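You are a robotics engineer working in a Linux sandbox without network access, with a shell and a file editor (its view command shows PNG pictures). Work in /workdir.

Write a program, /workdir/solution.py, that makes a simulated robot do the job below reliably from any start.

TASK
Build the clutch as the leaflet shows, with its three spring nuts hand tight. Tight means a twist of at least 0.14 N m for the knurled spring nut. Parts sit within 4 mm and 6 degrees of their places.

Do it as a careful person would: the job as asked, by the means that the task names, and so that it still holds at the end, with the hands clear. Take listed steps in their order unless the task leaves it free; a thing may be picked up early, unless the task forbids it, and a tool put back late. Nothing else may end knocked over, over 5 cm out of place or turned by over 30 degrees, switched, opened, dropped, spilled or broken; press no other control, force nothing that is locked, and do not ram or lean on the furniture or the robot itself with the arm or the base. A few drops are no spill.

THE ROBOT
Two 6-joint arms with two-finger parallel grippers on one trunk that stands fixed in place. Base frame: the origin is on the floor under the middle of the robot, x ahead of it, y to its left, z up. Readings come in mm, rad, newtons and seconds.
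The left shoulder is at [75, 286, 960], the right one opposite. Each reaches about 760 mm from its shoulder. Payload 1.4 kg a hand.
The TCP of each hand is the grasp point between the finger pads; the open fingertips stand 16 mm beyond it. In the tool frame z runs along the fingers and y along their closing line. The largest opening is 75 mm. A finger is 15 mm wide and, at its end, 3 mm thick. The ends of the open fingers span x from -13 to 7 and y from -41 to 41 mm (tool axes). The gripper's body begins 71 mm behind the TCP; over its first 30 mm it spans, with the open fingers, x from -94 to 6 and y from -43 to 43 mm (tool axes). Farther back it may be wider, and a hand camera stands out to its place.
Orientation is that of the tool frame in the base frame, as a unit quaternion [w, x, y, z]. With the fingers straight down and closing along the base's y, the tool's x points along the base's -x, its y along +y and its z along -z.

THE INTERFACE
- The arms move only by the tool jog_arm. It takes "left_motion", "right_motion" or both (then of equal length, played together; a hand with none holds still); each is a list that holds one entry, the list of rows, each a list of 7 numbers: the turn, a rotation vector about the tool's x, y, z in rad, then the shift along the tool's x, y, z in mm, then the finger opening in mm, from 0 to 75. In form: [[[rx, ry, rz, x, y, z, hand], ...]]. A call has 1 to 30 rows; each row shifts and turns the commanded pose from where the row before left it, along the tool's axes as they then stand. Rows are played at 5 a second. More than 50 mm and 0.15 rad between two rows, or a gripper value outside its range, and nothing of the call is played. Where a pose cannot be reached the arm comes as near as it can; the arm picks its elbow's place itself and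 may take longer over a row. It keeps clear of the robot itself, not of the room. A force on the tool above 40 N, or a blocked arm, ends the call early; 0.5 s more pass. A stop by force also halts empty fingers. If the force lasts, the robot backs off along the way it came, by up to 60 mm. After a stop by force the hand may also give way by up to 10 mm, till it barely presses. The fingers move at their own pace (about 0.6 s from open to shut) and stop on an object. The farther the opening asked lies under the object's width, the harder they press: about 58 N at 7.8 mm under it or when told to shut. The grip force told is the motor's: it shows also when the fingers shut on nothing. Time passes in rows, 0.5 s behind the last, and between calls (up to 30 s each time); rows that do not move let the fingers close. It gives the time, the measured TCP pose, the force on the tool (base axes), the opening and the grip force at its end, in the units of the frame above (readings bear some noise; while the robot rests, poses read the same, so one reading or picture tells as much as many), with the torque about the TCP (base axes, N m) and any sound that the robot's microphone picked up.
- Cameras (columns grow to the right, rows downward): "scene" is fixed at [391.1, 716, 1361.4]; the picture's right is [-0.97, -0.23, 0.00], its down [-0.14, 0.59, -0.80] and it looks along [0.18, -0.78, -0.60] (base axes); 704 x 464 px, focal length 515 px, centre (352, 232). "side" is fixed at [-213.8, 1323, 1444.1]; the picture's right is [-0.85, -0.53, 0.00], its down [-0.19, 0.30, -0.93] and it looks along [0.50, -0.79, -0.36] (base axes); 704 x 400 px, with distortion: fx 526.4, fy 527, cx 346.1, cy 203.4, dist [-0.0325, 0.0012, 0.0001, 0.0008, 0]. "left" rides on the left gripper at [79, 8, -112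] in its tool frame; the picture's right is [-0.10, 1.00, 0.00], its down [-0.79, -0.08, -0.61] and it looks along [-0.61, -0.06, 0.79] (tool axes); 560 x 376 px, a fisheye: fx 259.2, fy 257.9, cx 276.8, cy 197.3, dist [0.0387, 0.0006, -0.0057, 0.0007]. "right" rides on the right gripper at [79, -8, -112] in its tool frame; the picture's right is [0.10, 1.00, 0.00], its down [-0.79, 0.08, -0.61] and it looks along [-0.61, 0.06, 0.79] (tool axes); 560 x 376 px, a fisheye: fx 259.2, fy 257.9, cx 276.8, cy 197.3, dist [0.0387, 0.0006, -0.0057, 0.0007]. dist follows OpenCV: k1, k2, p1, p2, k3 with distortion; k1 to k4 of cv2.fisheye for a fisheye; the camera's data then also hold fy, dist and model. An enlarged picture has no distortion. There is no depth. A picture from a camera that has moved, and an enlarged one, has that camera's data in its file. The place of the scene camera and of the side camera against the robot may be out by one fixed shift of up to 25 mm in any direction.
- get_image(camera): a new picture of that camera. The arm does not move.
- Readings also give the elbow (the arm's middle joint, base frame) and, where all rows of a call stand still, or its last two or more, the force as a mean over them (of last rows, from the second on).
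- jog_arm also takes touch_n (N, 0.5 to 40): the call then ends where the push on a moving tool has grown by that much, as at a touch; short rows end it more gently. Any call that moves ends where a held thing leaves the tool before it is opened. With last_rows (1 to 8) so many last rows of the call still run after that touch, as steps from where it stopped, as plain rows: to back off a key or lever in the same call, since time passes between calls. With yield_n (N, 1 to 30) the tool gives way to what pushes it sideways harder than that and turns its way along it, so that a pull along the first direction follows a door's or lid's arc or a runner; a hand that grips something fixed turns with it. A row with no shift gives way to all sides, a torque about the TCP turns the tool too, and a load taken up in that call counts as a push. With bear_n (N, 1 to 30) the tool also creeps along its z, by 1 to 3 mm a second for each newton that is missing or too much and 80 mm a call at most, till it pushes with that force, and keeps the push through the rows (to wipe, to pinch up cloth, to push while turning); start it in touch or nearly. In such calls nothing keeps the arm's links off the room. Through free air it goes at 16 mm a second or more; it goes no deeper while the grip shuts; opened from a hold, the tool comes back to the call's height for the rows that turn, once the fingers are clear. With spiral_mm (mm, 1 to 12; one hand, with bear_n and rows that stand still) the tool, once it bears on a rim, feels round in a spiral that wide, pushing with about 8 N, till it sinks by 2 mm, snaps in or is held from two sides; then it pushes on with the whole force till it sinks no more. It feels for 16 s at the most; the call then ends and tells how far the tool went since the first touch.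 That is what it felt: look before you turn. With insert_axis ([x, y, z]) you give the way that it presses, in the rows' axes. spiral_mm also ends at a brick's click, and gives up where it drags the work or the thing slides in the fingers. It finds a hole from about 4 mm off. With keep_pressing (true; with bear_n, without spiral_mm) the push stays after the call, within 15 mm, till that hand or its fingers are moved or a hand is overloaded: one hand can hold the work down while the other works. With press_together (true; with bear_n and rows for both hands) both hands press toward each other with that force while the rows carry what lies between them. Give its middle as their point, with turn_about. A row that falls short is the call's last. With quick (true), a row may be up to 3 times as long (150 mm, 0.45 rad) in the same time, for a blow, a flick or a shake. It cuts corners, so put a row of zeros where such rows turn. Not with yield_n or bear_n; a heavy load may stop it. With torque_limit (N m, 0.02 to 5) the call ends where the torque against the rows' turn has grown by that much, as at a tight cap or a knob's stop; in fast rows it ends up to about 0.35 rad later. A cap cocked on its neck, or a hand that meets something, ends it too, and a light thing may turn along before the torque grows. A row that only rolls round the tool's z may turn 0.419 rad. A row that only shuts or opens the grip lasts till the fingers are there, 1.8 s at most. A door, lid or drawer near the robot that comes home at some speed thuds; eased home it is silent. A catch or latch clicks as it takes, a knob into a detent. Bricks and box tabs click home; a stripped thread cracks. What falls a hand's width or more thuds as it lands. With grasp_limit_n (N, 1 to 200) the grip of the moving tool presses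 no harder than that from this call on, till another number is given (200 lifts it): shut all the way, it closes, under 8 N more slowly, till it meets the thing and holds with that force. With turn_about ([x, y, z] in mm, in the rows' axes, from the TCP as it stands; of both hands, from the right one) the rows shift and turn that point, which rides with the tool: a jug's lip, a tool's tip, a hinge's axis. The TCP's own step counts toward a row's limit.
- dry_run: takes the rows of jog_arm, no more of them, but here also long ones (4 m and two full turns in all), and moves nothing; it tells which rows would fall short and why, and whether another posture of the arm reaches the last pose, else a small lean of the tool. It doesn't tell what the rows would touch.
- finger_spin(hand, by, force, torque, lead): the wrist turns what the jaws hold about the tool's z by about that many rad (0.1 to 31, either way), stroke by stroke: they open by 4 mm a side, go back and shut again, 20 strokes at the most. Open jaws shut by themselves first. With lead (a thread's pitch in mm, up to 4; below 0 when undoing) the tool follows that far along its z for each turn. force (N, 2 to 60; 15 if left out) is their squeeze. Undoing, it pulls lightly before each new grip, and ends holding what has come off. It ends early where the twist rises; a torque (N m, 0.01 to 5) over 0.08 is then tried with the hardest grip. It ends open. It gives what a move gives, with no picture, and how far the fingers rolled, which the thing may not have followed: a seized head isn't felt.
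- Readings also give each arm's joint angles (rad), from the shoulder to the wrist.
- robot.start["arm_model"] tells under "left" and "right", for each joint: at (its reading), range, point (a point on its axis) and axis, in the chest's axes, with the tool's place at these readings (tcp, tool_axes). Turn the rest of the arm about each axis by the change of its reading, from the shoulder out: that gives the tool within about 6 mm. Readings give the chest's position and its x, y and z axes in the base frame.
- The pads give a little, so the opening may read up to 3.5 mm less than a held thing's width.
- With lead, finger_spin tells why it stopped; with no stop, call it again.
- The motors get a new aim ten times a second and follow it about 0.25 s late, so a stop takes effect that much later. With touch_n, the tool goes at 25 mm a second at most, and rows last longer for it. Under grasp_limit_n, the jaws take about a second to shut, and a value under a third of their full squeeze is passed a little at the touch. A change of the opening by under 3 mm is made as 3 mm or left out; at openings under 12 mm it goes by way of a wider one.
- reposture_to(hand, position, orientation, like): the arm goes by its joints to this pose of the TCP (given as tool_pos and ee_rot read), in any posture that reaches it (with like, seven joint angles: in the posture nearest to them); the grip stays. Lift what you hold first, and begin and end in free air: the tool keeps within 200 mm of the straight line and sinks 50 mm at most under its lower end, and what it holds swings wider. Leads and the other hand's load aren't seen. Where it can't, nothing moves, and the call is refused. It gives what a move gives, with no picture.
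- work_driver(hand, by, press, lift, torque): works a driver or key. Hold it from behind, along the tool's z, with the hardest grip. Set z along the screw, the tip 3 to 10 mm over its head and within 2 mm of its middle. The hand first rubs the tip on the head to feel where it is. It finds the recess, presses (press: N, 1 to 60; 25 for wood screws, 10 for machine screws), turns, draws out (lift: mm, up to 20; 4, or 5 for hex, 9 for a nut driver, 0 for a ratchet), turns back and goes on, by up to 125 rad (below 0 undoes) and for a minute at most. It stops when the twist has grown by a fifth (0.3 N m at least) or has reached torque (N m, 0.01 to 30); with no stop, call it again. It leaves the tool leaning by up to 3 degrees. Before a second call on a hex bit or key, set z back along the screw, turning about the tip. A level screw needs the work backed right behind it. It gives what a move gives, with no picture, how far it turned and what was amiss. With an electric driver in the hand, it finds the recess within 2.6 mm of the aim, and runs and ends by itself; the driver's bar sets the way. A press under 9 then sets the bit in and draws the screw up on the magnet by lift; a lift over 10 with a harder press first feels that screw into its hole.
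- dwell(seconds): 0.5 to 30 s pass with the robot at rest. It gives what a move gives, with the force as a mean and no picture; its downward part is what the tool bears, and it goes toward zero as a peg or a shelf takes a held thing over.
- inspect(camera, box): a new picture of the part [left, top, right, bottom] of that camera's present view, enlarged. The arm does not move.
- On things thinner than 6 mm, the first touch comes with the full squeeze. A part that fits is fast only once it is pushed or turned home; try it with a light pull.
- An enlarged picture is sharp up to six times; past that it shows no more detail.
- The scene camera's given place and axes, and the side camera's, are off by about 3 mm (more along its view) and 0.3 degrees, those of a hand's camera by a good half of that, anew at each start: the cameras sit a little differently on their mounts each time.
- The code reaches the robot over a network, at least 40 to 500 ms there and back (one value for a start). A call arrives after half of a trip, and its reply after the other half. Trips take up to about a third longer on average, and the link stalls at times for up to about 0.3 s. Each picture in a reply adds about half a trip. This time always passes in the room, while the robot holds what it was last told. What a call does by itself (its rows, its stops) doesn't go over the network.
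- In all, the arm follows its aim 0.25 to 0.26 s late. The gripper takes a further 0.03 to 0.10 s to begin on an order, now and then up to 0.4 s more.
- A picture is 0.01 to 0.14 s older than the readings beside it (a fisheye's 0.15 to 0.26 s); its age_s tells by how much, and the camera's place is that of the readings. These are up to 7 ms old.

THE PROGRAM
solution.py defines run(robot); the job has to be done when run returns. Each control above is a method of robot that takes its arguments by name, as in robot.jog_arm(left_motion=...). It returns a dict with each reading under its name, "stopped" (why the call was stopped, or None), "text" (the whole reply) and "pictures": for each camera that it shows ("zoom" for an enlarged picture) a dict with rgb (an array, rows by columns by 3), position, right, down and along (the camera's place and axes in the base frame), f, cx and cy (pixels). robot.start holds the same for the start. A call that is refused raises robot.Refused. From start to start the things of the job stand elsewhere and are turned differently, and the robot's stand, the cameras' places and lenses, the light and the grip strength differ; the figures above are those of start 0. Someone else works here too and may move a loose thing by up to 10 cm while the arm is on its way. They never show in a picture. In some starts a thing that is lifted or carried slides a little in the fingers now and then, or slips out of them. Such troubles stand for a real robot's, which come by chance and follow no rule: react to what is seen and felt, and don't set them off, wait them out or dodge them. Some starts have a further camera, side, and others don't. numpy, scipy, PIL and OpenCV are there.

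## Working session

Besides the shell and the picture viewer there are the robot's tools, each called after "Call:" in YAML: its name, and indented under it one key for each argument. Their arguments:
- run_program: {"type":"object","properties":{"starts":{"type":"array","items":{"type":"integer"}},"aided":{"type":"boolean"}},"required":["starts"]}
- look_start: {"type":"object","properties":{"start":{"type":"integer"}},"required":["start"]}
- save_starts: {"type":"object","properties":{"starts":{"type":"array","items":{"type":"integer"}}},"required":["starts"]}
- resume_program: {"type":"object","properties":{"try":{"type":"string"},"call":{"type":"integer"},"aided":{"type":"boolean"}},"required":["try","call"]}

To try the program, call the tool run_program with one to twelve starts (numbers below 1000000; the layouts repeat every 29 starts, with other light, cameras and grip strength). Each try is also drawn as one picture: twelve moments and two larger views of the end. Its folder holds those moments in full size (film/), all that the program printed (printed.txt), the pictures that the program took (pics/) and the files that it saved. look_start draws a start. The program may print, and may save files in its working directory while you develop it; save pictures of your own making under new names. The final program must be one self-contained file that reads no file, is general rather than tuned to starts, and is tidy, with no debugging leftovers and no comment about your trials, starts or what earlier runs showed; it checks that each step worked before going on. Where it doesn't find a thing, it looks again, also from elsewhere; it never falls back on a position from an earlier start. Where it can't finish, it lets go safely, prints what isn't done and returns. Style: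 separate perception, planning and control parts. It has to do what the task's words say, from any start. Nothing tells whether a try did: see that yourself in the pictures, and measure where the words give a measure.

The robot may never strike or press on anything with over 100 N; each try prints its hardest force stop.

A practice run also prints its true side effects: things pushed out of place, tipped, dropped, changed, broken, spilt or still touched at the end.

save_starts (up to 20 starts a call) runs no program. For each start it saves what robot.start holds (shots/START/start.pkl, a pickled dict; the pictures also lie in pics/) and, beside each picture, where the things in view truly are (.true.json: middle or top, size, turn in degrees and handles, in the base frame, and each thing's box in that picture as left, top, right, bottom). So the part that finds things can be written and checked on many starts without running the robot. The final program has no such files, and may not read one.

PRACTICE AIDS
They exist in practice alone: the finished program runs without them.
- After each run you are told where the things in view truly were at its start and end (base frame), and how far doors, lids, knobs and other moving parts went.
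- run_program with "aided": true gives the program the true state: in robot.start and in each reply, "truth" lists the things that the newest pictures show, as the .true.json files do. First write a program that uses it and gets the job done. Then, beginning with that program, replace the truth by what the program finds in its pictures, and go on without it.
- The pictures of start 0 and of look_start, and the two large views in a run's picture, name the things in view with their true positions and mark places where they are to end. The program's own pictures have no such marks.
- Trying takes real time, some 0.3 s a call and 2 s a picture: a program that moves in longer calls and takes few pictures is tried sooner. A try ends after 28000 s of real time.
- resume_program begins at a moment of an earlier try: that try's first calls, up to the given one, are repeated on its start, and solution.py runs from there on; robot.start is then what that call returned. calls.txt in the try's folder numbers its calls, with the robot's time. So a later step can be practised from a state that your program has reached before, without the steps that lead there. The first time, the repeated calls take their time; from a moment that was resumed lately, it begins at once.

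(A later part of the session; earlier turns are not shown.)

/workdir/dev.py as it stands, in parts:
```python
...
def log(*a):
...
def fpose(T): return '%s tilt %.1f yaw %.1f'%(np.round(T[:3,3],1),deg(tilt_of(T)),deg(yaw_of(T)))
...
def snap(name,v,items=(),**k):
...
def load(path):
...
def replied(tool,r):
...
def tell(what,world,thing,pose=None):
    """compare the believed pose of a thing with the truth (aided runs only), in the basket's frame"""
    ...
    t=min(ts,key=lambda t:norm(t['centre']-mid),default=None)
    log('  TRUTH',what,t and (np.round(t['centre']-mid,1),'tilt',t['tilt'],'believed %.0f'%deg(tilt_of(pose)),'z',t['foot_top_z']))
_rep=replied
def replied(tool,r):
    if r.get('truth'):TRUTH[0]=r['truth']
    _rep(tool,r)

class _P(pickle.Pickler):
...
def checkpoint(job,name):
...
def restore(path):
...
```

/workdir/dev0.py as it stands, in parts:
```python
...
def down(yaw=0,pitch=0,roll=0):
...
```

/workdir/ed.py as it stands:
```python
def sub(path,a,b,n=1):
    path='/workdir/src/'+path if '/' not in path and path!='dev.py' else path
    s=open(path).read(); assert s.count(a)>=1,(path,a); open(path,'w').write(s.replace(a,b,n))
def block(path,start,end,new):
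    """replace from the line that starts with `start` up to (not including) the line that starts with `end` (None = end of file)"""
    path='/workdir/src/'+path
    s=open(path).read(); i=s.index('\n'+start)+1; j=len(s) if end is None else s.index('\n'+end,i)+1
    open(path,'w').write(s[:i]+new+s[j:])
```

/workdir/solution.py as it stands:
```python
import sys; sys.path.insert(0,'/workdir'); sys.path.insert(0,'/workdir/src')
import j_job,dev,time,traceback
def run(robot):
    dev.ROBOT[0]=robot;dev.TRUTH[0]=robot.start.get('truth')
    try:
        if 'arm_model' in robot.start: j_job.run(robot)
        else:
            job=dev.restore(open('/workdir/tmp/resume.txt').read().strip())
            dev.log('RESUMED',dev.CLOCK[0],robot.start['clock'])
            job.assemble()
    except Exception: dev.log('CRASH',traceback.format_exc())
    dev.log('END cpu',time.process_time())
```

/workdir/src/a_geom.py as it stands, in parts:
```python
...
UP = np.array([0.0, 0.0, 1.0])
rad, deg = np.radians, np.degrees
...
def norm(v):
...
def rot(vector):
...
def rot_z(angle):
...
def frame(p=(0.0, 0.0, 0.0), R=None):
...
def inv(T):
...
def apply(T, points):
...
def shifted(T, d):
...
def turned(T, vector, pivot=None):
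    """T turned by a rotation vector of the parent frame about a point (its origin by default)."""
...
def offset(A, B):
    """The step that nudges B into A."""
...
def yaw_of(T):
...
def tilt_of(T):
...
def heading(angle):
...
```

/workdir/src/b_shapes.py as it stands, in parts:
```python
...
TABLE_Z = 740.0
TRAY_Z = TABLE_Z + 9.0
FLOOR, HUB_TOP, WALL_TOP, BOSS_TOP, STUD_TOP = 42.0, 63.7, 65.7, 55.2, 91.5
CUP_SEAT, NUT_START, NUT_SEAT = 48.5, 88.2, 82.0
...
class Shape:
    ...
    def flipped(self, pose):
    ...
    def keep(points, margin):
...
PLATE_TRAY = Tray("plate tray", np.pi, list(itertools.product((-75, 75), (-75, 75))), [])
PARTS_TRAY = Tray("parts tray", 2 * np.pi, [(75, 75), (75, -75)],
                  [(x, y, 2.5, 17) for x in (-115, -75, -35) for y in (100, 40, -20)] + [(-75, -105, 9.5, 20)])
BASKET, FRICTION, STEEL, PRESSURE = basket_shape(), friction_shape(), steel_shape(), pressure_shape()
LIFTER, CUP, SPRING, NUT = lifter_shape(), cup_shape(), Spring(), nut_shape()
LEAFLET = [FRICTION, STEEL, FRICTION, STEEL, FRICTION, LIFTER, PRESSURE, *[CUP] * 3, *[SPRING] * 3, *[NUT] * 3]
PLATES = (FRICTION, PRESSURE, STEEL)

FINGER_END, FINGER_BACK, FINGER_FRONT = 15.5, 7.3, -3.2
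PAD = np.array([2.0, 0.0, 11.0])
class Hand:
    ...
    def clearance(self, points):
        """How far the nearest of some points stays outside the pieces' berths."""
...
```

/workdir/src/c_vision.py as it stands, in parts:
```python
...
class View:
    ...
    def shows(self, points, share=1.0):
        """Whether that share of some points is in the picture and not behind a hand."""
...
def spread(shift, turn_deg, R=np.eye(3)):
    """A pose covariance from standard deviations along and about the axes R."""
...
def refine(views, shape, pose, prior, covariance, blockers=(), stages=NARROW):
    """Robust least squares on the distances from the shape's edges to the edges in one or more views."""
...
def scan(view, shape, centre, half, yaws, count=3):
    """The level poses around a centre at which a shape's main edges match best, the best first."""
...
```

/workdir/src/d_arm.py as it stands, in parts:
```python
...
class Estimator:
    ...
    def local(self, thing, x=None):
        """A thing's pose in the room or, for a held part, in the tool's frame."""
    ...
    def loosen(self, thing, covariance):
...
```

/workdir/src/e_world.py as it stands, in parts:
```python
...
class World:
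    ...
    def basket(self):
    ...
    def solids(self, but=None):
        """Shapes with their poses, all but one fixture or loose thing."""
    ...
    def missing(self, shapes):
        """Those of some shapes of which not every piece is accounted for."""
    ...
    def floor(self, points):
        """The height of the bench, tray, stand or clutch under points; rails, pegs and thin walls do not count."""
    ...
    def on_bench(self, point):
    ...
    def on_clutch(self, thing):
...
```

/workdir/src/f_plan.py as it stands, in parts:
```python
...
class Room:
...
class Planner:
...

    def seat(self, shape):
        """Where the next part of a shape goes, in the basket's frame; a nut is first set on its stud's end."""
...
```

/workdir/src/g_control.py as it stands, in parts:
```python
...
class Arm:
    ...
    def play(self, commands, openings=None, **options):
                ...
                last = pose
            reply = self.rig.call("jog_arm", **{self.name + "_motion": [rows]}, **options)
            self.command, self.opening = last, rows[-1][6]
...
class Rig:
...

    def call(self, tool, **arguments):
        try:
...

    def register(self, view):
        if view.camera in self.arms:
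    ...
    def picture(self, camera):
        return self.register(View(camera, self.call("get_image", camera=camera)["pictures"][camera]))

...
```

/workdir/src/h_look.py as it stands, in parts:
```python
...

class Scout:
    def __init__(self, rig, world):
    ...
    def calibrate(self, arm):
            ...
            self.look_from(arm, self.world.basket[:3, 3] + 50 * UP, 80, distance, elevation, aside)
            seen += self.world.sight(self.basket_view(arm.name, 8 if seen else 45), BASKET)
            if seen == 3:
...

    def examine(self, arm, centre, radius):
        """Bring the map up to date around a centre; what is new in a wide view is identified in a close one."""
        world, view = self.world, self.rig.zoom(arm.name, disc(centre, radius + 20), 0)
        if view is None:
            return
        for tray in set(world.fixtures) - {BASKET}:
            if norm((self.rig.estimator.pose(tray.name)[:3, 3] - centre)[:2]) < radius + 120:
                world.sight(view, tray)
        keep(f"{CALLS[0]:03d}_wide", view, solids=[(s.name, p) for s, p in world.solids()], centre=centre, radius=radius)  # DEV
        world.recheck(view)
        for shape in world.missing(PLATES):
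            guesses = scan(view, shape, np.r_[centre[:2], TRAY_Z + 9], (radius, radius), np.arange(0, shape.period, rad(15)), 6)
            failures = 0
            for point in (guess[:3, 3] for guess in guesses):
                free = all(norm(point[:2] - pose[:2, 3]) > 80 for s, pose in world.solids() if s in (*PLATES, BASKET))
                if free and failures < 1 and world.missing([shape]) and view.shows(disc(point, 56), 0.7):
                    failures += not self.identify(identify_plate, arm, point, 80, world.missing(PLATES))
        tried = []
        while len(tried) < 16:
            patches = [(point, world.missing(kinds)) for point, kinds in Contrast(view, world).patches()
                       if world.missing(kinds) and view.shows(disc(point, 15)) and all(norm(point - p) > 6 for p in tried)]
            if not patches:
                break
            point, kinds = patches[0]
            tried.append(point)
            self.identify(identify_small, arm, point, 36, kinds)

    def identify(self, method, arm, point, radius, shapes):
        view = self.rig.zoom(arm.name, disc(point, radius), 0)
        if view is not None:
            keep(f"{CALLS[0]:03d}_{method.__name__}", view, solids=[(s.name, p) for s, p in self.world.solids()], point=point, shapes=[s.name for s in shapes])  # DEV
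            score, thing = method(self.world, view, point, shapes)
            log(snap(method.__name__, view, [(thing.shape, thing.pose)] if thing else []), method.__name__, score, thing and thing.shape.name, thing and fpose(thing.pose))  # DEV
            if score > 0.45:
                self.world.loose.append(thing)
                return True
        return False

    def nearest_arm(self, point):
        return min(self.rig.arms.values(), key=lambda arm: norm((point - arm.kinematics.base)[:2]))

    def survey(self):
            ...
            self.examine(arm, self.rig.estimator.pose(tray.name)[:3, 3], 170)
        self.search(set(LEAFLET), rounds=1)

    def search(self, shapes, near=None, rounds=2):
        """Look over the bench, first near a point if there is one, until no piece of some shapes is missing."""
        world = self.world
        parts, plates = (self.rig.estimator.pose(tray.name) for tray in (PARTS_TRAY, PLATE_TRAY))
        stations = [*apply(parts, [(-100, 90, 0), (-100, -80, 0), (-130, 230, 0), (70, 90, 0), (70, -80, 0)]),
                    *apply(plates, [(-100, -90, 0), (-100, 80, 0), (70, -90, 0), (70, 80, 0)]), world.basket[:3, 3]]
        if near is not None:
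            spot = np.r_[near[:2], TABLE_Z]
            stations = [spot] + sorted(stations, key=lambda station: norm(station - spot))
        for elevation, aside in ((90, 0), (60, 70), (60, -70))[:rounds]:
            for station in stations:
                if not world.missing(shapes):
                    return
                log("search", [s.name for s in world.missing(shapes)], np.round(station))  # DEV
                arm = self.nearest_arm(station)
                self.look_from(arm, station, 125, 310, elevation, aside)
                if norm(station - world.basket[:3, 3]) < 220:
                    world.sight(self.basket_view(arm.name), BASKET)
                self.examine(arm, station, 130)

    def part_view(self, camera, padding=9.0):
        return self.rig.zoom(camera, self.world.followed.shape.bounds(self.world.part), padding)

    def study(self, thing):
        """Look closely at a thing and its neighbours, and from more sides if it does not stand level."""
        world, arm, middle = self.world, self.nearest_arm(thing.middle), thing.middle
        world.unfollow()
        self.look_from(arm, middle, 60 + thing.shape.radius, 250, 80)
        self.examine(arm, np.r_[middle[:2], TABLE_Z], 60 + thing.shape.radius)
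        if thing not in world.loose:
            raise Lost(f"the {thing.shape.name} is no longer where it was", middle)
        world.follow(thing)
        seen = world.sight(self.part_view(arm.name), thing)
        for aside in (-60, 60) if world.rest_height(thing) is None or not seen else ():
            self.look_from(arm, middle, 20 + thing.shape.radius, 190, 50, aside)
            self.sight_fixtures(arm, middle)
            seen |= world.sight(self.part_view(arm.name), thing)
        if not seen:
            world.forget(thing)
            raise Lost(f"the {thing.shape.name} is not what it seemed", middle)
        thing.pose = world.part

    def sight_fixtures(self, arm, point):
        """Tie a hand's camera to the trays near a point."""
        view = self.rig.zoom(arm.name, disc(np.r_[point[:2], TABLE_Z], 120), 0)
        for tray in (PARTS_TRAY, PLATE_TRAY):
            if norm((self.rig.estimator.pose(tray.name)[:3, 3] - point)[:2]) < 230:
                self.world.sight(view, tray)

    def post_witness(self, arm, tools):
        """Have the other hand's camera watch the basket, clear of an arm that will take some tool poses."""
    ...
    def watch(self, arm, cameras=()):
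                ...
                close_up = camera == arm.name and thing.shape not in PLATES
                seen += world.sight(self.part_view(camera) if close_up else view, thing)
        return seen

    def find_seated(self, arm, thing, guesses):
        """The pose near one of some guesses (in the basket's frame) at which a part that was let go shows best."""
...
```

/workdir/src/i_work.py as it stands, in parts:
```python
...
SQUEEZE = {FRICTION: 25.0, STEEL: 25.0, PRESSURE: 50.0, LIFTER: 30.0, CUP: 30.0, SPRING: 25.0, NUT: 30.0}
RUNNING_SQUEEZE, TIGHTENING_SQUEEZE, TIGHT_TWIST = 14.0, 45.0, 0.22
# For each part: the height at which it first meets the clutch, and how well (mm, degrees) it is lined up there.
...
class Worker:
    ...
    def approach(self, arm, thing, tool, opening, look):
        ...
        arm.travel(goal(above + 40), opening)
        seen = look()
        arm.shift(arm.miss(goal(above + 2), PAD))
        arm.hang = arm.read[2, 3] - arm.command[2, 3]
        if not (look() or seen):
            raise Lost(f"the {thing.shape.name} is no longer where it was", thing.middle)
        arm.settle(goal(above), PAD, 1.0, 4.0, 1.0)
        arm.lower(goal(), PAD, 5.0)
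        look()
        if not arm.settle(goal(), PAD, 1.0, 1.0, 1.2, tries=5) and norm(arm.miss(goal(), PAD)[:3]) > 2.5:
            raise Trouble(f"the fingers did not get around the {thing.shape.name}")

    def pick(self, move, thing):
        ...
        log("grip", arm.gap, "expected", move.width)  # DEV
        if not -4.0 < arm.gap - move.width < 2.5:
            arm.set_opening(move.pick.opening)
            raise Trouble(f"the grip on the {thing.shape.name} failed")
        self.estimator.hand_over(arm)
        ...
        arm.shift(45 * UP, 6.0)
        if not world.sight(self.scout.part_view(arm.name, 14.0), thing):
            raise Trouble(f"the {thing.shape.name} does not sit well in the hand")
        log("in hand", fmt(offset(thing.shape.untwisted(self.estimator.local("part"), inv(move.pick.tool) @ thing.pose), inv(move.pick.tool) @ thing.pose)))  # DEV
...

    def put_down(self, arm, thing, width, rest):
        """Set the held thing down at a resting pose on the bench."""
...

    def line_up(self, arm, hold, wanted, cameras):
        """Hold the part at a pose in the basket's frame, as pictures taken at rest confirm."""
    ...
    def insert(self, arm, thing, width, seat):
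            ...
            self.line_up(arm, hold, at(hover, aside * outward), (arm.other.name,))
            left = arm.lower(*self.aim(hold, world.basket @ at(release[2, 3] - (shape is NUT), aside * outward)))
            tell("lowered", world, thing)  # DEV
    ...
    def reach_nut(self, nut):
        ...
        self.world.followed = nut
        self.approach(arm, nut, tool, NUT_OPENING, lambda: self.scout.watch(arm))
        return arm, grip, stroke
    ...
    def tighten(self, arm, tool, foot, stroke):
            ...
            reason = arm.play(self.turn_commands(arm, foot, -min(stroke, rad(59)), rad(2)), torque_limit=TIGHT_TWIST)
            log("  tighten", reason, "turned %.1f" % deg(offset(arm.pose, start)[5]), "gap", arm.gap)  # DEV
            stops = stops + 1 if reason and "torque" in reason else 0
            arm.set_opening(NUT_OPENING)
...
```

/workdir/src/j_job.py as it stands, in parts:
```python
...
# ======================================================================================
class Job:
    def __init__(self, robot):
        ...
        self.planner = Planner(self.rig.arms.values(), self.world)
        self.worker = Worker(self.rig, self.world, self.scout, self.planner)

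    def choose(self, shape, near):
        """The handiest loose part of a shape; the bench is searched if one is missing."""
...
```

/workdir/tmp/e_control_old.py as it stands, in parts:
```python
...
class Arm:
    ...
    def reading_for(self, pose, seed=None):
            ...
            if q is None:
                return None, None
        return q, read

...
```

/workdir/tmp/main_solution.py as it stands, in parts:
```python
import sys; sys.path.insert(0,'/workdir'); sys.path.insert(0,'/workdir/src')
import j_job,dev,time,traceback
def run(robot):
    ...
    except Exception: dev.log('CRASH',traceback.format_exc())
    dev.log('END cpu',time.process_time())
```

```bash
cd /workdir && rm -f .gitignore && python3 - <<'E'
from ed import *
block('g_control.py','    def call(','    def register','''    def ask(self, tool, **arguments):
        try:
            reply = getattr(self.robot, tool)(**arguments)
        except self.robot.Refused as refusal:
            raise Trouble(f"{tool} was refused: {refusal}") from refusal
        replied(tool, reply)  # DEV
        return reply

    def move(self, tool, **arguments):
        reply = self.ask(tool, **arguments)
        for arm in self.arms.values():
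            arm.note(reply)
        return reply

''')
sub('g_control.py','self.rig.call(','self.rig.move(',9)
sub('g_control.py','self.call(','self.ask(',9)

# ---- scout
block('h_look.py','    def examine(','    def nearest_arm','''    def examine(self, arm, centre, radius):
        """Bring the map up to date around a centre; what is new in a wide view is identified in a close one."""
        world, view = self.world, self.rig.zoom(arm.name, disc(centre, radius + 20), 0)
        if view is None:
            return
        for tray in (PARTS_TRAY, PLATE_TRAY):
            if tray in world.fixtures and norm((self.rig.estimator.pose(tray.name)[:3, 3] - centre)[:2]) < radius + 120:
                world.sight(view, tray)
        keep(f"{CALLS[0]:03d}_wide", view, solids=[(s.name, p) for s, p in world.solids()], centre=centre, radius=radius)  # DEV
        world.recheck(view)
        self.find_plates(arm, view, centre, radius)
        self.find_small(arm, view)

    def find_plates(self, arm, view, centre, radius):
        world = self.world

        def likely(point):
            free = all(norm(point[:2] - pose[:2, 3]) > 80 for s, pose in world.solids() if s in (*PLATES, BASKET))
            return free and world.on_bench(point) and view.shows(disc(point, 56), 0.6)
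        for shape in world.missing(PLATES):
            guesses = scan(view, shape, np.r_[centre[:2], TRAY_Z + 9], (radius, radius), np.arange(0, shape.period, rad(15)), 6)
            for point in (guess[:3, 3] for guess in guesses):
                if not world.missing([shape]):
                    break
                if likely(point) and not self.identify(identify_plate, arm, point, 80, world.missing(PLATES), 0.5):
                    break
        for rest in world.rests():
            if world.missing(PLATES) and likely(rest) and not world.built:
                self.identify(identify_plate, arm, rest, 80, world.missing(PLATES), 0.5)

    def find_small(self, arm, view):
        """Identify what stands out from the ground; a kind that is not missing needs a better fit."""
        world, tried = self.world, []
        while len(tried) < 16:
            patches = [(point, kinds) for point, kinds in Contrast(view, world).patches()
                       if kinds and view.shows(disc(point, 15)) and all(norm(point - p) > 6 for p in tried)]
            if not patches:
                break
            point, kinds = patches[0]
            tried.append(point)
            kinds = [shape for shape in kinds if world.missing([shape]) or any(t.shape is shape for t in world.loose)]
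            if kinds:
                self.identify(identify_small, arm, point, 36, kinds, 0.45)

    def identify(self, method, arm, point, radius, shapes, least):
        world, view = self.world, self.rig.zoom(arm.name, disc(point, radius), 0)
        if view is not None:
            keep(f"{CALLS[0]:03d}_{method.__name__}", view, solids=[(s.name, p) for s, p in self.world.solids()], point=point, shapes=[s.name for s in shapes])  # DEV
            score, thing = method(world, view, point, shapes)
            log(snap(method.__name__, view, [(thing.shape, thing.pose)] if thing else []), method.__name__, score, thing and thing.shape.name, thing and fpose(thing.pose))  # DEV
            if thing and score > (least if world.missing([thing.shape]) else 0.6):
                world.loose.append(thing)
                return True
        return False

''')
sub('h_look.py','''        self.search(set(LEAFLET), rounds=1)
''','''        self.search(KINDS, rounds=1)
        for thing in self.world.loose:
            thing.ribs = 3.0 * (self.world.rest_height(thing) is not None)
''')
sub('b_shapes.py','PLATES = (FRICTION, PRESSURE, STEEL)\n','KINDS = list(dict.fromkeys(LEAFLET))\nPLATES = (FRICTION, PRESSURE, STEEL)\n')
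block('h_look.py','    def search(','    def part_view','''    def search(self, shapes, near=None, rounds=2):
        """Look over the bench, first near a point if there is one, until no piece of some shapes is missing."""
        world = self.world
        parts, plates = (self.rig.estimator.pose(tray.name) for tray in (PARTS_TRAY, PLATE_TRAY))
        stations = [*apply(parts, [(-100, 90, 0), (-100, -80, 0), (70, -80, 0), (70, 90, 0), (-130, 230, 0)]),
                    *apply(plates, [(70, -90, 0), (70, 80, 0), (-100, 80, 0), (-100, -90, 0)]), world.basket[:3, 3]]
        if near is not None:
            spot = np.r_[near[:2], TABLE_Z]
            stations = [spot] + sorted(stations, key=lambda station: norm(station - spot))
        for elevation, aside in ((90, 0), (60, 70), (60, -70))[:rounds]:
            for station in stations:
                if not world.missing(shapes):
                    return
                log("search", [s.name for s in world.missing(shapes)], np.round(station))  # DEV
                arm = self.nearest_arm(station)
                self.look_from(arm, station, 125, 310, elevation, aside)
                if norm(station - world.basket[:3, 3]) < 220:
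                    world.sight(self.basket_view(arm.name), BASKET)
                self.examine(arm, station, 130)

''')
block('h_look.py','    def study(','    def sight_fixtures','''    def study(self, thing):
        """Look closely at a thing and its neighbours, and from more sides if it is not plain how it rests."""
        world, arm, middle = self.world, self.nearest_arm(thing.middle), thing.middle
        world.unfollow()
        self.look_from(arm, middle, 60 + thing.shape.radius, 250, 80)
        if world.on_clutch(thing):
            world.sight(self.basket_view(arm.name), BASKET)
        self.examine(arm, np.r_[middle[:2], TABLE_Z], 60 + thing.shape.radius)
        if thing not in world.loose:
            raise Lost(f"the {thing.shape.name} is no longer where it was", middle)
        world.follow(thing)
        seen = [world.sight(self.part_view(arm.name), thing)]
        for aside in (-60, 60, 0):
            if any(seen) and (world.rest_height(thing) is not None or len(seen) > 2) \\
                    and (thing.shape is not NUT or abs(thing.ribs) > 1.0):
                break
            self.look_from(arm, middle, 20 + thing.shape.radius, 190, 50 if aside else 38, aside)
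            self.sight_fixtures(arm, middle)
            seen.append(world.sight(self.part_view(arm.name), thing))
        world.unfollow()
        if not any(seen):
            raise Lost(f"the {thing.shape.name} is not what it seemed", middle)
        if thing.shape is NUT and thing.ribs < 0:
            thing.pose, thing.ribs = NUT.flipped(thing.pose), -thing.ribs
        world.follow(thing)

''')
sub('h_look.py','''        for tray in (PARTS_TRAY, PLATE_TRAY):
            if norm((self.rig.estimator.pose(tray.name)[:3, 3] - point)[:2]) < 230:
                self.world.sight(view, tray)
''','''        for fixture in self.world.fixtures:
            if norm((self.rig.estimator.pose(fixture.name)[:3, 3] - point)[:2]) < (130 if fixture is BASKET else 230):
                self.world.sight(view, fixture)
''')
sub('h_look.py','"""Tie a hand\'s camera to the trays near a point."""','"""Tie a hand\'s camera to the fixtures near a point."""')
sub('h_look.py','seen += self.world.sight(self.basket_view(arm.name, 8 if seen else 45), BASKET)','seen += bool(self.world.sight(self.basket_view(arm.name, 8 if seen else 45), BASKET))')
sub('h_look.py','seen += world.sight(self.part_view(camera) if close_up else view, thing)','seen += bool(world.sight(self.part_view(camera) if close_up else view, thing))')
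block('h_look.py','    def find_seated(',None,'''    def find_seated(self, arm, shape, guesses, aside_deg):
        """The pose near one of some guesses (in the basket's frame, the likeliest first) at which a part shows best."""
        world = self.world
        self.look_from(arm, world.basket[:3, 3] + 60 * UP, 75, 215, 60, aside_deg)
        views = [view for view in map(self.basket_view, self.rig.arms) if world.sight(view, BASKET)]
        if not views:
            raise Trouble("the basket is no longer where it was")
        for view in views:
            view.pose = self.rig.estimator.camera(view)
        keep(f"seated{len(world.built)}_{CALLS[0]}", views[0], others=[(v.camera, cv2.imencode('.png', v.rgb)[1], v.pose, v.focal, v.centre) for v in views[1:]], shape=shape.name, guesses=guesses, basket=world.basket, solids=[(s.name, p) for s, p in world.solids()])  # DEV
        covariance = spread([1.5, 1.5, 2.0], [2.5, 2.5, 90 if shape is SPRING else 2.0])
        fits = [refine(views, shape, world.basket @ guess, world.basket @ guess, covariance, world.solids(), WIDE)
                for guess in guesses]
        best = max(fits, key=lambda fit: fit.score + 0.04 * at_home(inv(world.basket) @ fit.pose, guesses[0]))
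        log("seated", [snap("seated", v, [(shape, best.pose)], blockers=world.solids()) for v in views], " ".join("%.2f(%.0f,t%.0f)" % (f.quality, f.pose[2, 3] - TABLE_Z, deg(tilt_of(f.pose))) for f in fits), fpose(inv(world.basket) @ best.pose))  # DEV
        return inv(world.basket) @ best.pose if best.quality > 0.48 else None
''')
sub('h_look.py','''class Scout:''','''def at_home(pose, seat):
    return pose is not None and norm(pose[:2, 3] - seat[:2, 3]) < 3 and abs(pose[2, 3] - seat[2, 3]) < 2.2 \\
        and tilt_of(pose) < rad(4)


class Scout:''')

# ---- worker
sub('i_work.py','''        seen = look()
        arm.shift(arm.miss(goal(above + 2), PAD))
        arm.hang = arm.read[2, 3] - arm.command[2, 3]
        if not (look() or seen):
            raise Lost(f"the {thing.shape.name} is no longer where it was", thing.middle)
        arm.settle(goal(above), PAD, 1.0, 4.0, 1.0)
        arm.lower(goal(), PAD, 5.0)
        look()
        if not arm.settle(''','''        seen = look()
        arm.shift(arm.miss(goal(above + 2), PAD))
        arm.hang = arm.read[2, 3] - arm.command[2, 3]
        if not {True: True, False: False, None: seen}[look()]:
            raise Lost(f"the {thing.shape.name} is no longer where it was", thing.middle)
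        arm.settle(goal(above), PAD, 1.0, 4.0, 1.0)
        arm.lower(goal(), PAD, 5.0)
        before = goal()
        if look() is False or norm(offset(goal(), before)[:3]) > 4:
            raise Trouble(f"the {thing.shape.name} moved as the fingers came down")
        if not arm.settle(''')
sub('i_work.py','lambda: self.scout.watch(arm))','lambda: bool(self.scout.watch(arm)) or None)')
sub('i_work.py','''        if not -4.0 < arm.gap - move.width < 2.5:
            arm.set_opening(move.pick.opening)''','''        if not -4.0 < arm.gap - move.width < 2.5:
            arm.set_opening(move.pick.opening)
            world.unfollow()''')
sub('i_work.py','''        if not world.sight(self.scout.part_view(arm.name, 14.0), thing):
''','''        if world.sight(self.scout.part_view(arm.name, 14.0), thing) is False:
''')
sub('i_work.py','''    def line_up(''','''    def unload(self, arm, thing):
        """Get a part out of the hand after a mishap: upright if it can be, else gently on free ground as it is."""
        world, shape = self.world, thing.shape
        arm.shift(40 * UP, 5.0)
        self.estimator.loosen("part", world.slip(3.0, 10.0))
        if arm.gap > 6 and world.sight(self.scout.part_view(arm.name, 20.0), thing):
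            for rest in self.planner.standing(thing):
                if self.planner.placing(arm, thing, arm.gap + 1.0, rest=rest):
                    return self.put_down(arm, thing, arm.gap + 1.0, rest)
        hanging = shape in PLATES and arm.gap < 6
        if hanging:
            world.assume_hanging()
        spot, tool = self.planner.dumping(arm, thing, rad(25) * hanging)
        arm.travel(shifted(tool, 25 * UP))
        arm.lower(shifted(tool, -10 * hanging * UP), PAD, most=5.0)
        self.let_go(arm, min(arm.gap + 15.0, 75.0))
        raise Lost(f"the {shape.name} had to be laid down", spot)

    def line_up(''')
sub('i_work.py','''            left = arm.lower(*self.aim(hold, world.basket @ at(release[2, 3] - (shape is NUT), aside * outward)))''','''            left = arm.lower(*self.aim(hold, world.basket @ at(release[2, 3] - (shape is NUT), aside * outward)), patience=6)''')
sub('i_work.py','''"gap", arm.gap)  # DEV
            stops =''','''"gap", arm.gap, "torque", LAST[0][arm.name + "_wrist_torque"])  # DEV
            tell("tightened", self.world, self.world.followed)  # DEV
            stops =''')
sub('i_work.py','''log("  tighten", reason, "turned''','''log("  tighten", reason and reason[11:17], "turned''')
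sub('i_work.py','TIGHT_TWIST = 14.0, 45.0, 0.22','TIGHT_TWIST = 14.0, 55.0, 0.22')
sub('f_plan.py','''    def seat(self, shape):''','''    def dumping(self, arm, thing, lean):
        """A free spot, and the tool pose that brings whatever the hand holds down to the ground there."""
        held = thing.shape.middle(self.world.estimator.local("part"))
        for spot, pitch in itertools.product(self.free_spots(thing), rad([15, 30, 45, 0])):
            R = rot(lean * heading(arm.azimuth_of(spot))) @ tool_axes(arm.azimuth_of(spot), pitch)
            tool = frame(spot - [*(R @ held)[:2], lowest(frame(R=R), arm.outline) - 2.0], R)
            if np.isfinite(strain(arm, tool)) and Room(self.world, spot, but=thing).clearance(tool, arm.gap + 15) > 0:
                return spot, tool
        raise Trouble(f"there is no place to put the {thing.shape.name} down")

    def seat(self, shape):''')
sub('dev.py',"t['tilt'],'believed %.0f'%deg(tilt_of(pose)),'z',t['foot_top_z']))","t['tilt'],'believed %.0f'%deg(tilt_of(pose)),'z',t['foot_top_z'],'yaw',t['yaw']))")
sub('dev.py',"    if r.get('truth'):TRUTH[0]=r['truth']\n","    if r.get('truth'):TRUTH[0]=r['truth']\n    if tool=='jog_arm':LAST[0]=r\n")
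sub('dev.py',"_rep=replied\n","_rep=replied;LAST=[None]\n")

# ---- job
block('j_job.py','    def choose(',None,'''    def choose(self, shape):
        """The handiest loose part of a shape; the bench is searched if one was lost or none is known."""
        world, near, self.lost_at = self.world, self.lost_at, None
        known = any(thing.shape is shape for thing in world.loose)
        if near is not None or not known:
            self.scout.search([shape], near, rounds=1 if known else 3)
        things = [thing for thing in world.loose if thing.shape is shape]
        if not things:
            raise Hopeless(f"no {shape.name} was found")
        return min(things, key=lambda thing: (not world.on_clutch(thing), thing.failures,
                                              world.rest_height(thing) is None, -thing.middle[1]))

    @staticmethod
    def guesses(shape, seat, release):
        """Poses that a part may have after it was let go: in its seat, stuck at the entry, or jammed askew."""
        home = frame(seat[:3, 3], rot_z(yaw_of(release)))
        rise = max(min(ENTRIES[shape][0], release[2, 3]) - seat[2, 3], 3.0)
        poses = [home, shifted(home, rise * UP)]
        if shape in PLATES:
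            poses += [turned(shifted(home, rise / 2 * UP), rise / 115 * heading(a)) for a in np.arange(6) * np.pi / 3]
        if shape is SPRING:
            poses += [home @ frame(R=rot_z(a)) for a in rad([120, -120])]
        return poses

    def confirm(self, arm, thing, seat, release):
        """The pose in the basket of a part that has left the hand there; it must be in its seat."""
        world, shape, pose = self.world, thing.shape, None
        world.forget(thing)
        for aside in (0, 45, -45):
            found = self.scout.find_seated(arm, shape, self.guesses(shape, seat, release), aside)
            tell("seated", world, thing, world.basket @ seat)  # DEV
            if at_home(found, seat):
                return found
            pose = pose if found is None else found
        if pose is None:
            raise Lost(f"the {shape.name} is not in its seat", world.basket[:3, 3])
        thing.pose = world.basket @ pose
        world.loose.append(thing)
        raise Trouble(f"the {shape.name} has not gone home")

    def screw_down(self, nut, pose):
        """Run a nut down its stud and tighten it, until it is both tight and seen to be down."""
        seat = frame([*pose[:2, 3], NUT_SEAT])
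        for _ in range(4):
            nut.pose = self.world.basket @ frame([*seat[:2, 3], pose[2, 3]])
            try:
                arm, tool, stroke = self.worker.run_down(nut)
                tight = self.worker.tighten(arm, tool, nut.pose[:3, 3], stroke)
            except Trouble as trouble:
                log("TROUBLE", trouble)  # DEV
                arm, tight = self.scout.nearest_arm(nut.middle), False
            self.worker.withdraw()
            self.world.forget(nut)
            pose = self.scout.find_seated(arm, NUT, [shifted(seat, h * UP) for h in (0, 3, 6)], 0)
            log("TIGHT", tight)  # DEV
            if pose is None:
                raise Lost("a nut has come off its stud", nut.middle)
            if tight and abs(pose[2, 3] - NUT_SEAT) < 1.2:
                return seat
        raise Hopeless("a nut does not go down its stud")

    def try_part(self, thing, seat):
        """Move a part once, into its seat or to where it can be gripped better."""
        world, shape = self.world, thing.shape
        self.scout.study(thing)
        move, rest = self.planner.next_move(thing, seat)
        if move is None:
            raise Trouble(f"the {shape.name} cannot be gripped")
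        log("MOVE", shape.name, fpose(thing.pose), move.arm.name, "cost", move.cost, "pitch %.0f" % deg(np.arccos(-move.pick.tool[2, 2])), "rest", rest is not None and fpose(rest))  # DEV
        self.worker.pick(move, thing)
        if rest is not None:
            return self.worker.put_down(move.arm, thing, move.width, rest)
        try:
            release = self.worker.insert(move.arm, thing, move.width, seat)
        except Lost:
            release = inv(world.basket) @ world.part
            if norm((release - seat)[:2, 3]) > 12:
                raise
            self.worker.withdraw()
        pose = self.confirm(move.arm, thing, seat, release)
        if shape is NUT:
            seat = pose = self.screw_down(thing, frame([*seat[:2, 3], pose[2, 3]]))
        world.built.append((shape, frame([*pose[:2, 3], seat[2, 3]], rot_z(yaw_of(pose)))))

    def recover(self, thing, trouble):
        """Free the hands after a step went wrong, and note where to look for a part that was lost."""
        for _ in range(3):
            log("TROUBLE", trouble)  # DEV
            if isinstance(trouble, Lost):
                self.world.forget(thing)
                self.lost_at = trouble.place
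            try:
                for arm in self.rig.arms.values():
                    if arm.load:
                        self.worker.unload(arm, thing)
                return self.worker.withdraw()
            except Trouble as further:
                trouble = further
        raise Hopeless(str(trouble))

    def fit_next(self):
        count = len(self.world.built)
        for _ in range(12):
            thing = None
            try:
                thing = self.choose(LEAFLET[count])
                self.try_part(thing, self.planner.seat(thing.shape))
            except Trouble as trouble:
                if thing:
                    thing.failures += 1
                self.recover(thing, trouble)
            if len(self.world.built) > count:
                return
        raise Hopeless(f"the {LEAFLET[count].name} could not be fitted")

    def assemble(self):
        while len(self.world.built) < len(LEAFLET):
            checkpoint(self, len(self.world.built))  # DEV
            self.fit_next()

    def clear_hands(self):
        for arm in self.rig.arms.values():
            try:
                arm.park()
            except Trouble as trouble:
                print(trouble)


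def run(robot):
    job = Job(robot)
    try:
        job.scout.survey()
        log("SURVEYED", "missing", [s.name for s in job.world.missing(KINDS)])  # DEV
        job.assemble()
    except (Trouble, Hopeless) as trouble:
        log("GAVE UP", trouble)  # DEV
        left = collections.Counter(shape.name for shape in LEAFLET[len(job.world.built):])
        print(f"Not done, as {trouble}. Not fitted:", ", ".join(f"{count} x {name}" for name, count in left.items()))
    job.clear_hands()
''')
sub('j_job.py','''class Job:''','''class Hopeless(Exception):
    """The job cannot be finished."""


class Job:''')
sub('j_job.py','''self.scout, self.planner)
''','''self.scout, self.planner)
        self.lost_at = None
''')
sub('i_work.py','''    def put_down(''','''    def withdraw(self):
        """Take empty hands straight up out of the work."""
        self.world.unfollow()
        for arm in self.rig.arms.values():
            if lowest(arm.pose, arm.outline) < TABLE_Z + STUD_TOP + 20:
                if arm.opening == 0 and arm.gap > 1:
                    arm.set_opening(arm.gap + 8.0)
                arm.shift((30 + max(arm.pressing, 0)) * UP, 5.0)

    def put_down(''')
E
cd src && python3 -c "
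import sys; sys.path.insert(0,'/workdir')
import j_job"; cd ..; AZ=1 timeout 500 python3 tmp/plantest.py q 2 23 2>&1 | tail -12; python3 -m pyflakes --version 2>&1 | head -1; python3 tr.py 2>/dev/null | head -40 | cut -c1-150
```

```text
2 2s 
23 3s 
python3.13: No module named pyflakes
0 ['scene', 'right', 'left', 'side'] [0.1, 0.1, 959.9] B(604,-52,786|-95) F(504,128,760|-89) F(651,281,760|-89) F(670,-240,760|-90) S(501,278,759|-89)
1 ['scene', 'right', 'left', 'side'] [-0.1, 0.1, 960.2] B(593,-15,786|83) F(452,199,760|-91) F(606,345,760|-91) F(620,-190,760|-90) S(456,349,759|-91)
2 ['scene', 'right', 'left', 'side'] [-0.1, -0.0, 960.0] B(558,-1,786|-74) F(475,190,760|-89) F(622,343,760|-89) F(620,-190,760|-90) S(472,340,759|-89
3 ['scene', 'right', 'left', 'side'] [0.1, -0.2, 960.0] B(584,-8,786|-82) F(448,175,760|-90) F(597,326,760|-90) F(625,-193,760|-87) S(447,325,759|-90)
4 ['scene', 'right', 'left', 'side'] [-0.1, -0.0, 960.0] B(665,45,786|-82) F(524,228,760|-89) F(671,381,760|-89) F(670,-140,760|-90) S(521,378,759|-89
5 ['scene', 'right', 'left', 'side'] [0.0, 0.0, 959.9] B(528,3,786|-20) F(470,190,760|-90) F(620,340,760|-90) F(620,-190,760|-90) S(470,340,759|-90) S
6 ['scene', 'right', 'left', 'side'] [0.2, 0.1, 959.9] B(550,50,786|-90) F(463,227,760|-89) F(610,379,760|-89) F(620,-140,760|-90) S(460,377,759|-89) 
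7 ['scene', 'right', 'left', 'side'] [0.1, 0.1, 960.0] B(593,-57,786|-170) F(457,126,760|-91) F(611,272,760|-91) F(620,-240,760|-90) S(461,276,759|-91
8 ['scene', 'right', 'left', 'side'] [-0.0, 0.1, 960.0] B(581,-2,786|-157) F(471,198,760|-90) F(621,348,760|-90) F(607,-198,760|-91) S(471,348,759|-90
9 ['scene', 'right', 'left', 'side'] [-0.0, -0.1, 959.9] B(488,106,786|19) F(365,295,760|-89) F(512,448,760|-89) F(520,-90,760|-90) S(362,445,759|-89)
10 ['scene', 'right', 'left', 'side'] [-0.1, 0.0, 960.0] B(600,-50,786|-90) F(517,140,760|-92) F(671,285,760|-92) F(670,-240,760|-90) S(521,290,759|-9
11 ['scene', 'right', 'left', 'side'] [0.0, -0.1, 960.1] B(595,13,786|7) F(516,196,760|-89) F(663,349,760|-89) F(670,-190,760|-90) S(513,346,759|-89) 
12 ['scene', 'right', 'left', 'side'] [-0.0, 0.1, 960.0] B(584,-101,786|-9) F(453,86,760|-91) F(605,234,760|-91) F(620,-290,760|-90) S(455,236,759|-91
13 ['scene', 'right', 'left', 'side'] [-0.0, -0.0, 959.9] B(551,-44,786|-14) F(470,140,760|-90) F(620,290,760|-90) F(619,-240,760|-88) S(470,290,759|-
14 ['scene', 'right', 'left', 'side'] [-0.0, 0.1, 959.9] B(531,114,786|-176) F(470,290,760|-90) F(620,440,760|-90) F(620,-70,760|-83) S(470,440,759|-9
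15 ['scene', 'right', 'left', 'side'] [-0.0, 0.1, 960.1] B(593,0,786|-85) F(492,196,760|-95) F(654,333,760|-95) F(670,-190,760|-90) S(504,345,759|-95)
16 ['scene', 'right', 'left', 'side'] [-0.1, -0.2, 960.0] B(529,7,786|8) F(470,190,760|-90) F(620,340,760|-90) F(620,-190,760|-90) S(470,340,759|-90) 
17 ['scene', 'right', 'left', 'side'] [-0.0, -0.1, 960.0] B(624,0,786|-94) F(520,190,760|-90) F(670,340,760|-90) F(670,-190,760|-90) S(520,340,759|-90
18 ['scene', 'right', 'left', 'side'] [-0.2, -0.0, 960.0] B(539,-56,786|-95) F(399,148,760|-95) F(561,285,760|-95) F(570,-240,760|-90) S(411,298,759|-
19 ['scene', 'right', 'left', 'side'] [-0.1, -0.1, 960.1] B(560,-119,786|-176) F(395,61,760|-88) F(539,217,760|-88) F(552,-295,760|-91) S(389,211,759|
20 ['scene', 'right', 'left', 'side'] [-0.0, 0.1, 959.9] B(595,60,786|-81) F(470,240,760|-90) F(620,390,760|-90) F(620,-140,760|-90) S(470,390,759|-90
21 ['scene', 'right', 'left', 'side'] [-0.0, 0.1, 960.0] B(638,-22,786|-93) F(472,193,760|-88) F(616,349,760|-88) F(620,-190,760|-90) S(466,343,759|-8
22 ['scene', 'right', 'left', 'side'] [0.0, -0.1, 960.0] B(600,-100,786|-90) F(511,88,760|-89) F(659,240,760|-89) F(670,-290,760|-90) S(509,238,759|-8
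23 ['scene', 'right', 'left', 'side'] [0.0, -0.1, 960.0] B(502,-14,786|-84) F(456,166,760|-87) F(599,323,760|-87) F(620,-190,760|-90) S(449,316,759|-8
24 ['scene', 'right', 'left', 'side'] [-0.0, -0.1, 959.9] B(508,110,786|-14) F(470,290,760|-90) F(620,440,760|-90) F(620,-90,760|-90) S(470,440,759|-9
25 ['scene', 'right', 'left', 'side'] [-0.1, 0.0, 959.9] B(648,-47,786|105) F(520,140,760|-90) F(670,290,760|-90) F(670,-240,760|-90) S(520,290,759|-9
26 ['scene', 'right', 'left', 'side'] [0.1, 0.1, 960.0] B(566,-2,786|-90) F(451,187,760|-89) F(598,340,760|-89) F(620,-190,760|-90) S(448,337,759|-89)
27 ['scene', 'right', 'left', 'side'] [-0.1, -0.0, 960.0] B(599,7,786|107) F(470,190,760|-90) F(620,340,760|-90) F(620,-190,760|-90) S(470,340,759|-90
28 ['scene', 'right', 'left', 'side'] [0.2, -0.1, 960.1] B(506,-11,786|-85) F(456,190,760|-93) F(614,332,760|-93) F(620,-190,760|-90) S(464,339,759|-9
29 ['scene', 'right', 'left', 'side'] [-0.1, 0.1, 960.0] B(604,-52,786|-95) F(504,128,760|-89) F(651,281,760|-89) F(670,-240,760|-90) S(501,278,759|-8
30 ['scene', 'right', 'left', 'side'] [0.0, 0.2, 959.9] B(593,-15,786|83) F(452,199,760|-91) F(606,345,760|-91) F(620,-190,760|-90) S(456,349,759|-91)
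31 ['scene', 'right', 'left', 'side'] [0.1, -0.1, 959.8] B(558,-1,786|-74) F(475,190,760|-89) F(623,342,760|-89) F(620,-190,760|-90) S(473,340,759|-89
```

```bash
cd /workdir && cat > chk.py <<'E'
"""names that are used but not defined, and module-level names that are never used"""
import sys,ast,builtins,glob,re
sys.path[:0]=['/workdir','/workdir/src']
import importlib,symtable
alltext=''.join(open(f).read() for f in sorted(glob.glob('/workdir/src/*.py')))
nodev='\n'.join(l for l in alltext.split('\n') if not l.endswith('# DEV'))
for f in sorted(glob.glob('/workdir/src/*.py')):
    m=importlib.import_module(f.split('/')[-1][:-3])
    def walk(t):
        for s in t.get_symbols():
            if s.is_global() and s.is_referenced() and not hasattr(m,s.get_name()) and not hasattr(builtins,s.get_name()):print('UNDEFINED',f,t.get_name(),s.get_name())
        for c in t.get_children():walk(c)
    walk(symtable.symtable(open(f).read(),f,'exec'))
    for n in ast.walk(ast.parse(open(f).read())):
        if isinstance(n,(ast.FunctionDef,ast.ClassDef)) and not n.name.startswith('__') and n.name!='run' and len(re.findall(r'\b'+n.name+r'\b',nodev))<2:print('unused',n.name)
        if isinstance(n,ast.Attribute) and not re.search(r'(def|class) '+n.attr+r'\b|\.'+n.attr+r'\b[^(\n]*=|\b'+n.attr+r'\b.* = ',alltext) and isinstance(n.value,(ast.Name,ast.Attribute)) and ast.unparse(n.value).split('.')[-1] in('self','world','scout','worker','planner','rig','arm','estimator','thing','view'):print('ATTR?',f[-12:],ast.unparse(n))
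E
python3 chk.py; free -m; sed -i "s/dev.log('END cpu',time.process_time())/dev.log('END cpu',time.process_time(),'rss',__import__('resource').getrusage(0).ru_maxrss>>10)/" tmp/main_solution.py; cp tmp/main_solution.py solution.py
python3 - <<'E'
import sys;sys.path[:0]=['/workdir','/workdir/src']
from j_job import *
import resource,dev,glob
print('base',resource.getrusage(0).ru_maxrss>>10)
job=dev.restore('runs/025_start2/cp/7.pkl')
w=job.world
v,e=load(sorted(glob.glob('runs/025_start2/views/*wide.pkl'))[-7])
c=Contrast(v,w);print(len(c.patches()))
print(scan(v,PRESSURE,np.r_[e['centre'][:2],758],(130,130),np.arange(0,PRESSURE.period,rad(15)),2)[0][:3,3])
print(identify_small(w,v,e['centre'],[CUP,NUT])[0])
print(w.floor(np.array([[558,-1,0],[558,60,0],[558,75,0],[500,-300,0],[300,0,0.]])),w.rests())
t=[t for t in w.loose if t.shape is CUP][0]
print(job.planner.next_move(t,job.planner.seat(CUP))[0].cost,len(job.planner.free_spots(t)))
print('peak',resource.getrusage(0).ru_maxrss>>10)
E
mkdir -p bak/v1 && cp src/*.py bak/v1/; rm -rf runs/0[01]*/pics runs/02[0-4]*/pics
```

```text
UNDEFINED /workdir/src/b_shapes.py top a
UNDEFINED /workdir/src/b_shapes.py top x
UNDEFINED /workdir/src/b_shapes.py top y
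UNDEFINED /workdir/src/f_plan.py dumping Trouble
               total        used        free      shared  buff/cache   available
Mem:            3984         361        3468          13         384        3622
Swap:              0           0           0
base 81
1
[ 524.53 -236.31  758.  ]
0.4451322772362011
[808.85 775.8  753.   749.   740.  ] [array([483.08, 188.83, 758.  ]), array([481.16, 338.81, 758.  ]), array([633.07, 190.74, 758.  ]), array([631.15, 340.73, 758.  ]), array([ 627.94, -193.06,  758.  ]), array([ 627.57, -343.06,  758.  ])]
0.9856487569820584 6
peak 150
```

```bash
cd /workdir && python3 - <<'E'
from ed import *
sub('f_plan.py','''        raise Trouble(f"there is no place to put the {thing.shape.name} down")
''','''        return None, None
''')
sub('i_work.py','''        arm.travel(shifted(tool, 25 * UP))
''','''        if tool is None:
            raise Trouble(f"there is no place to put the {shape.name} down")
        arm.travel(shifted(tool, 25 * UP))
''')
E
python3 chk.py | grep -v ' top '
```

```text
(no output)
```

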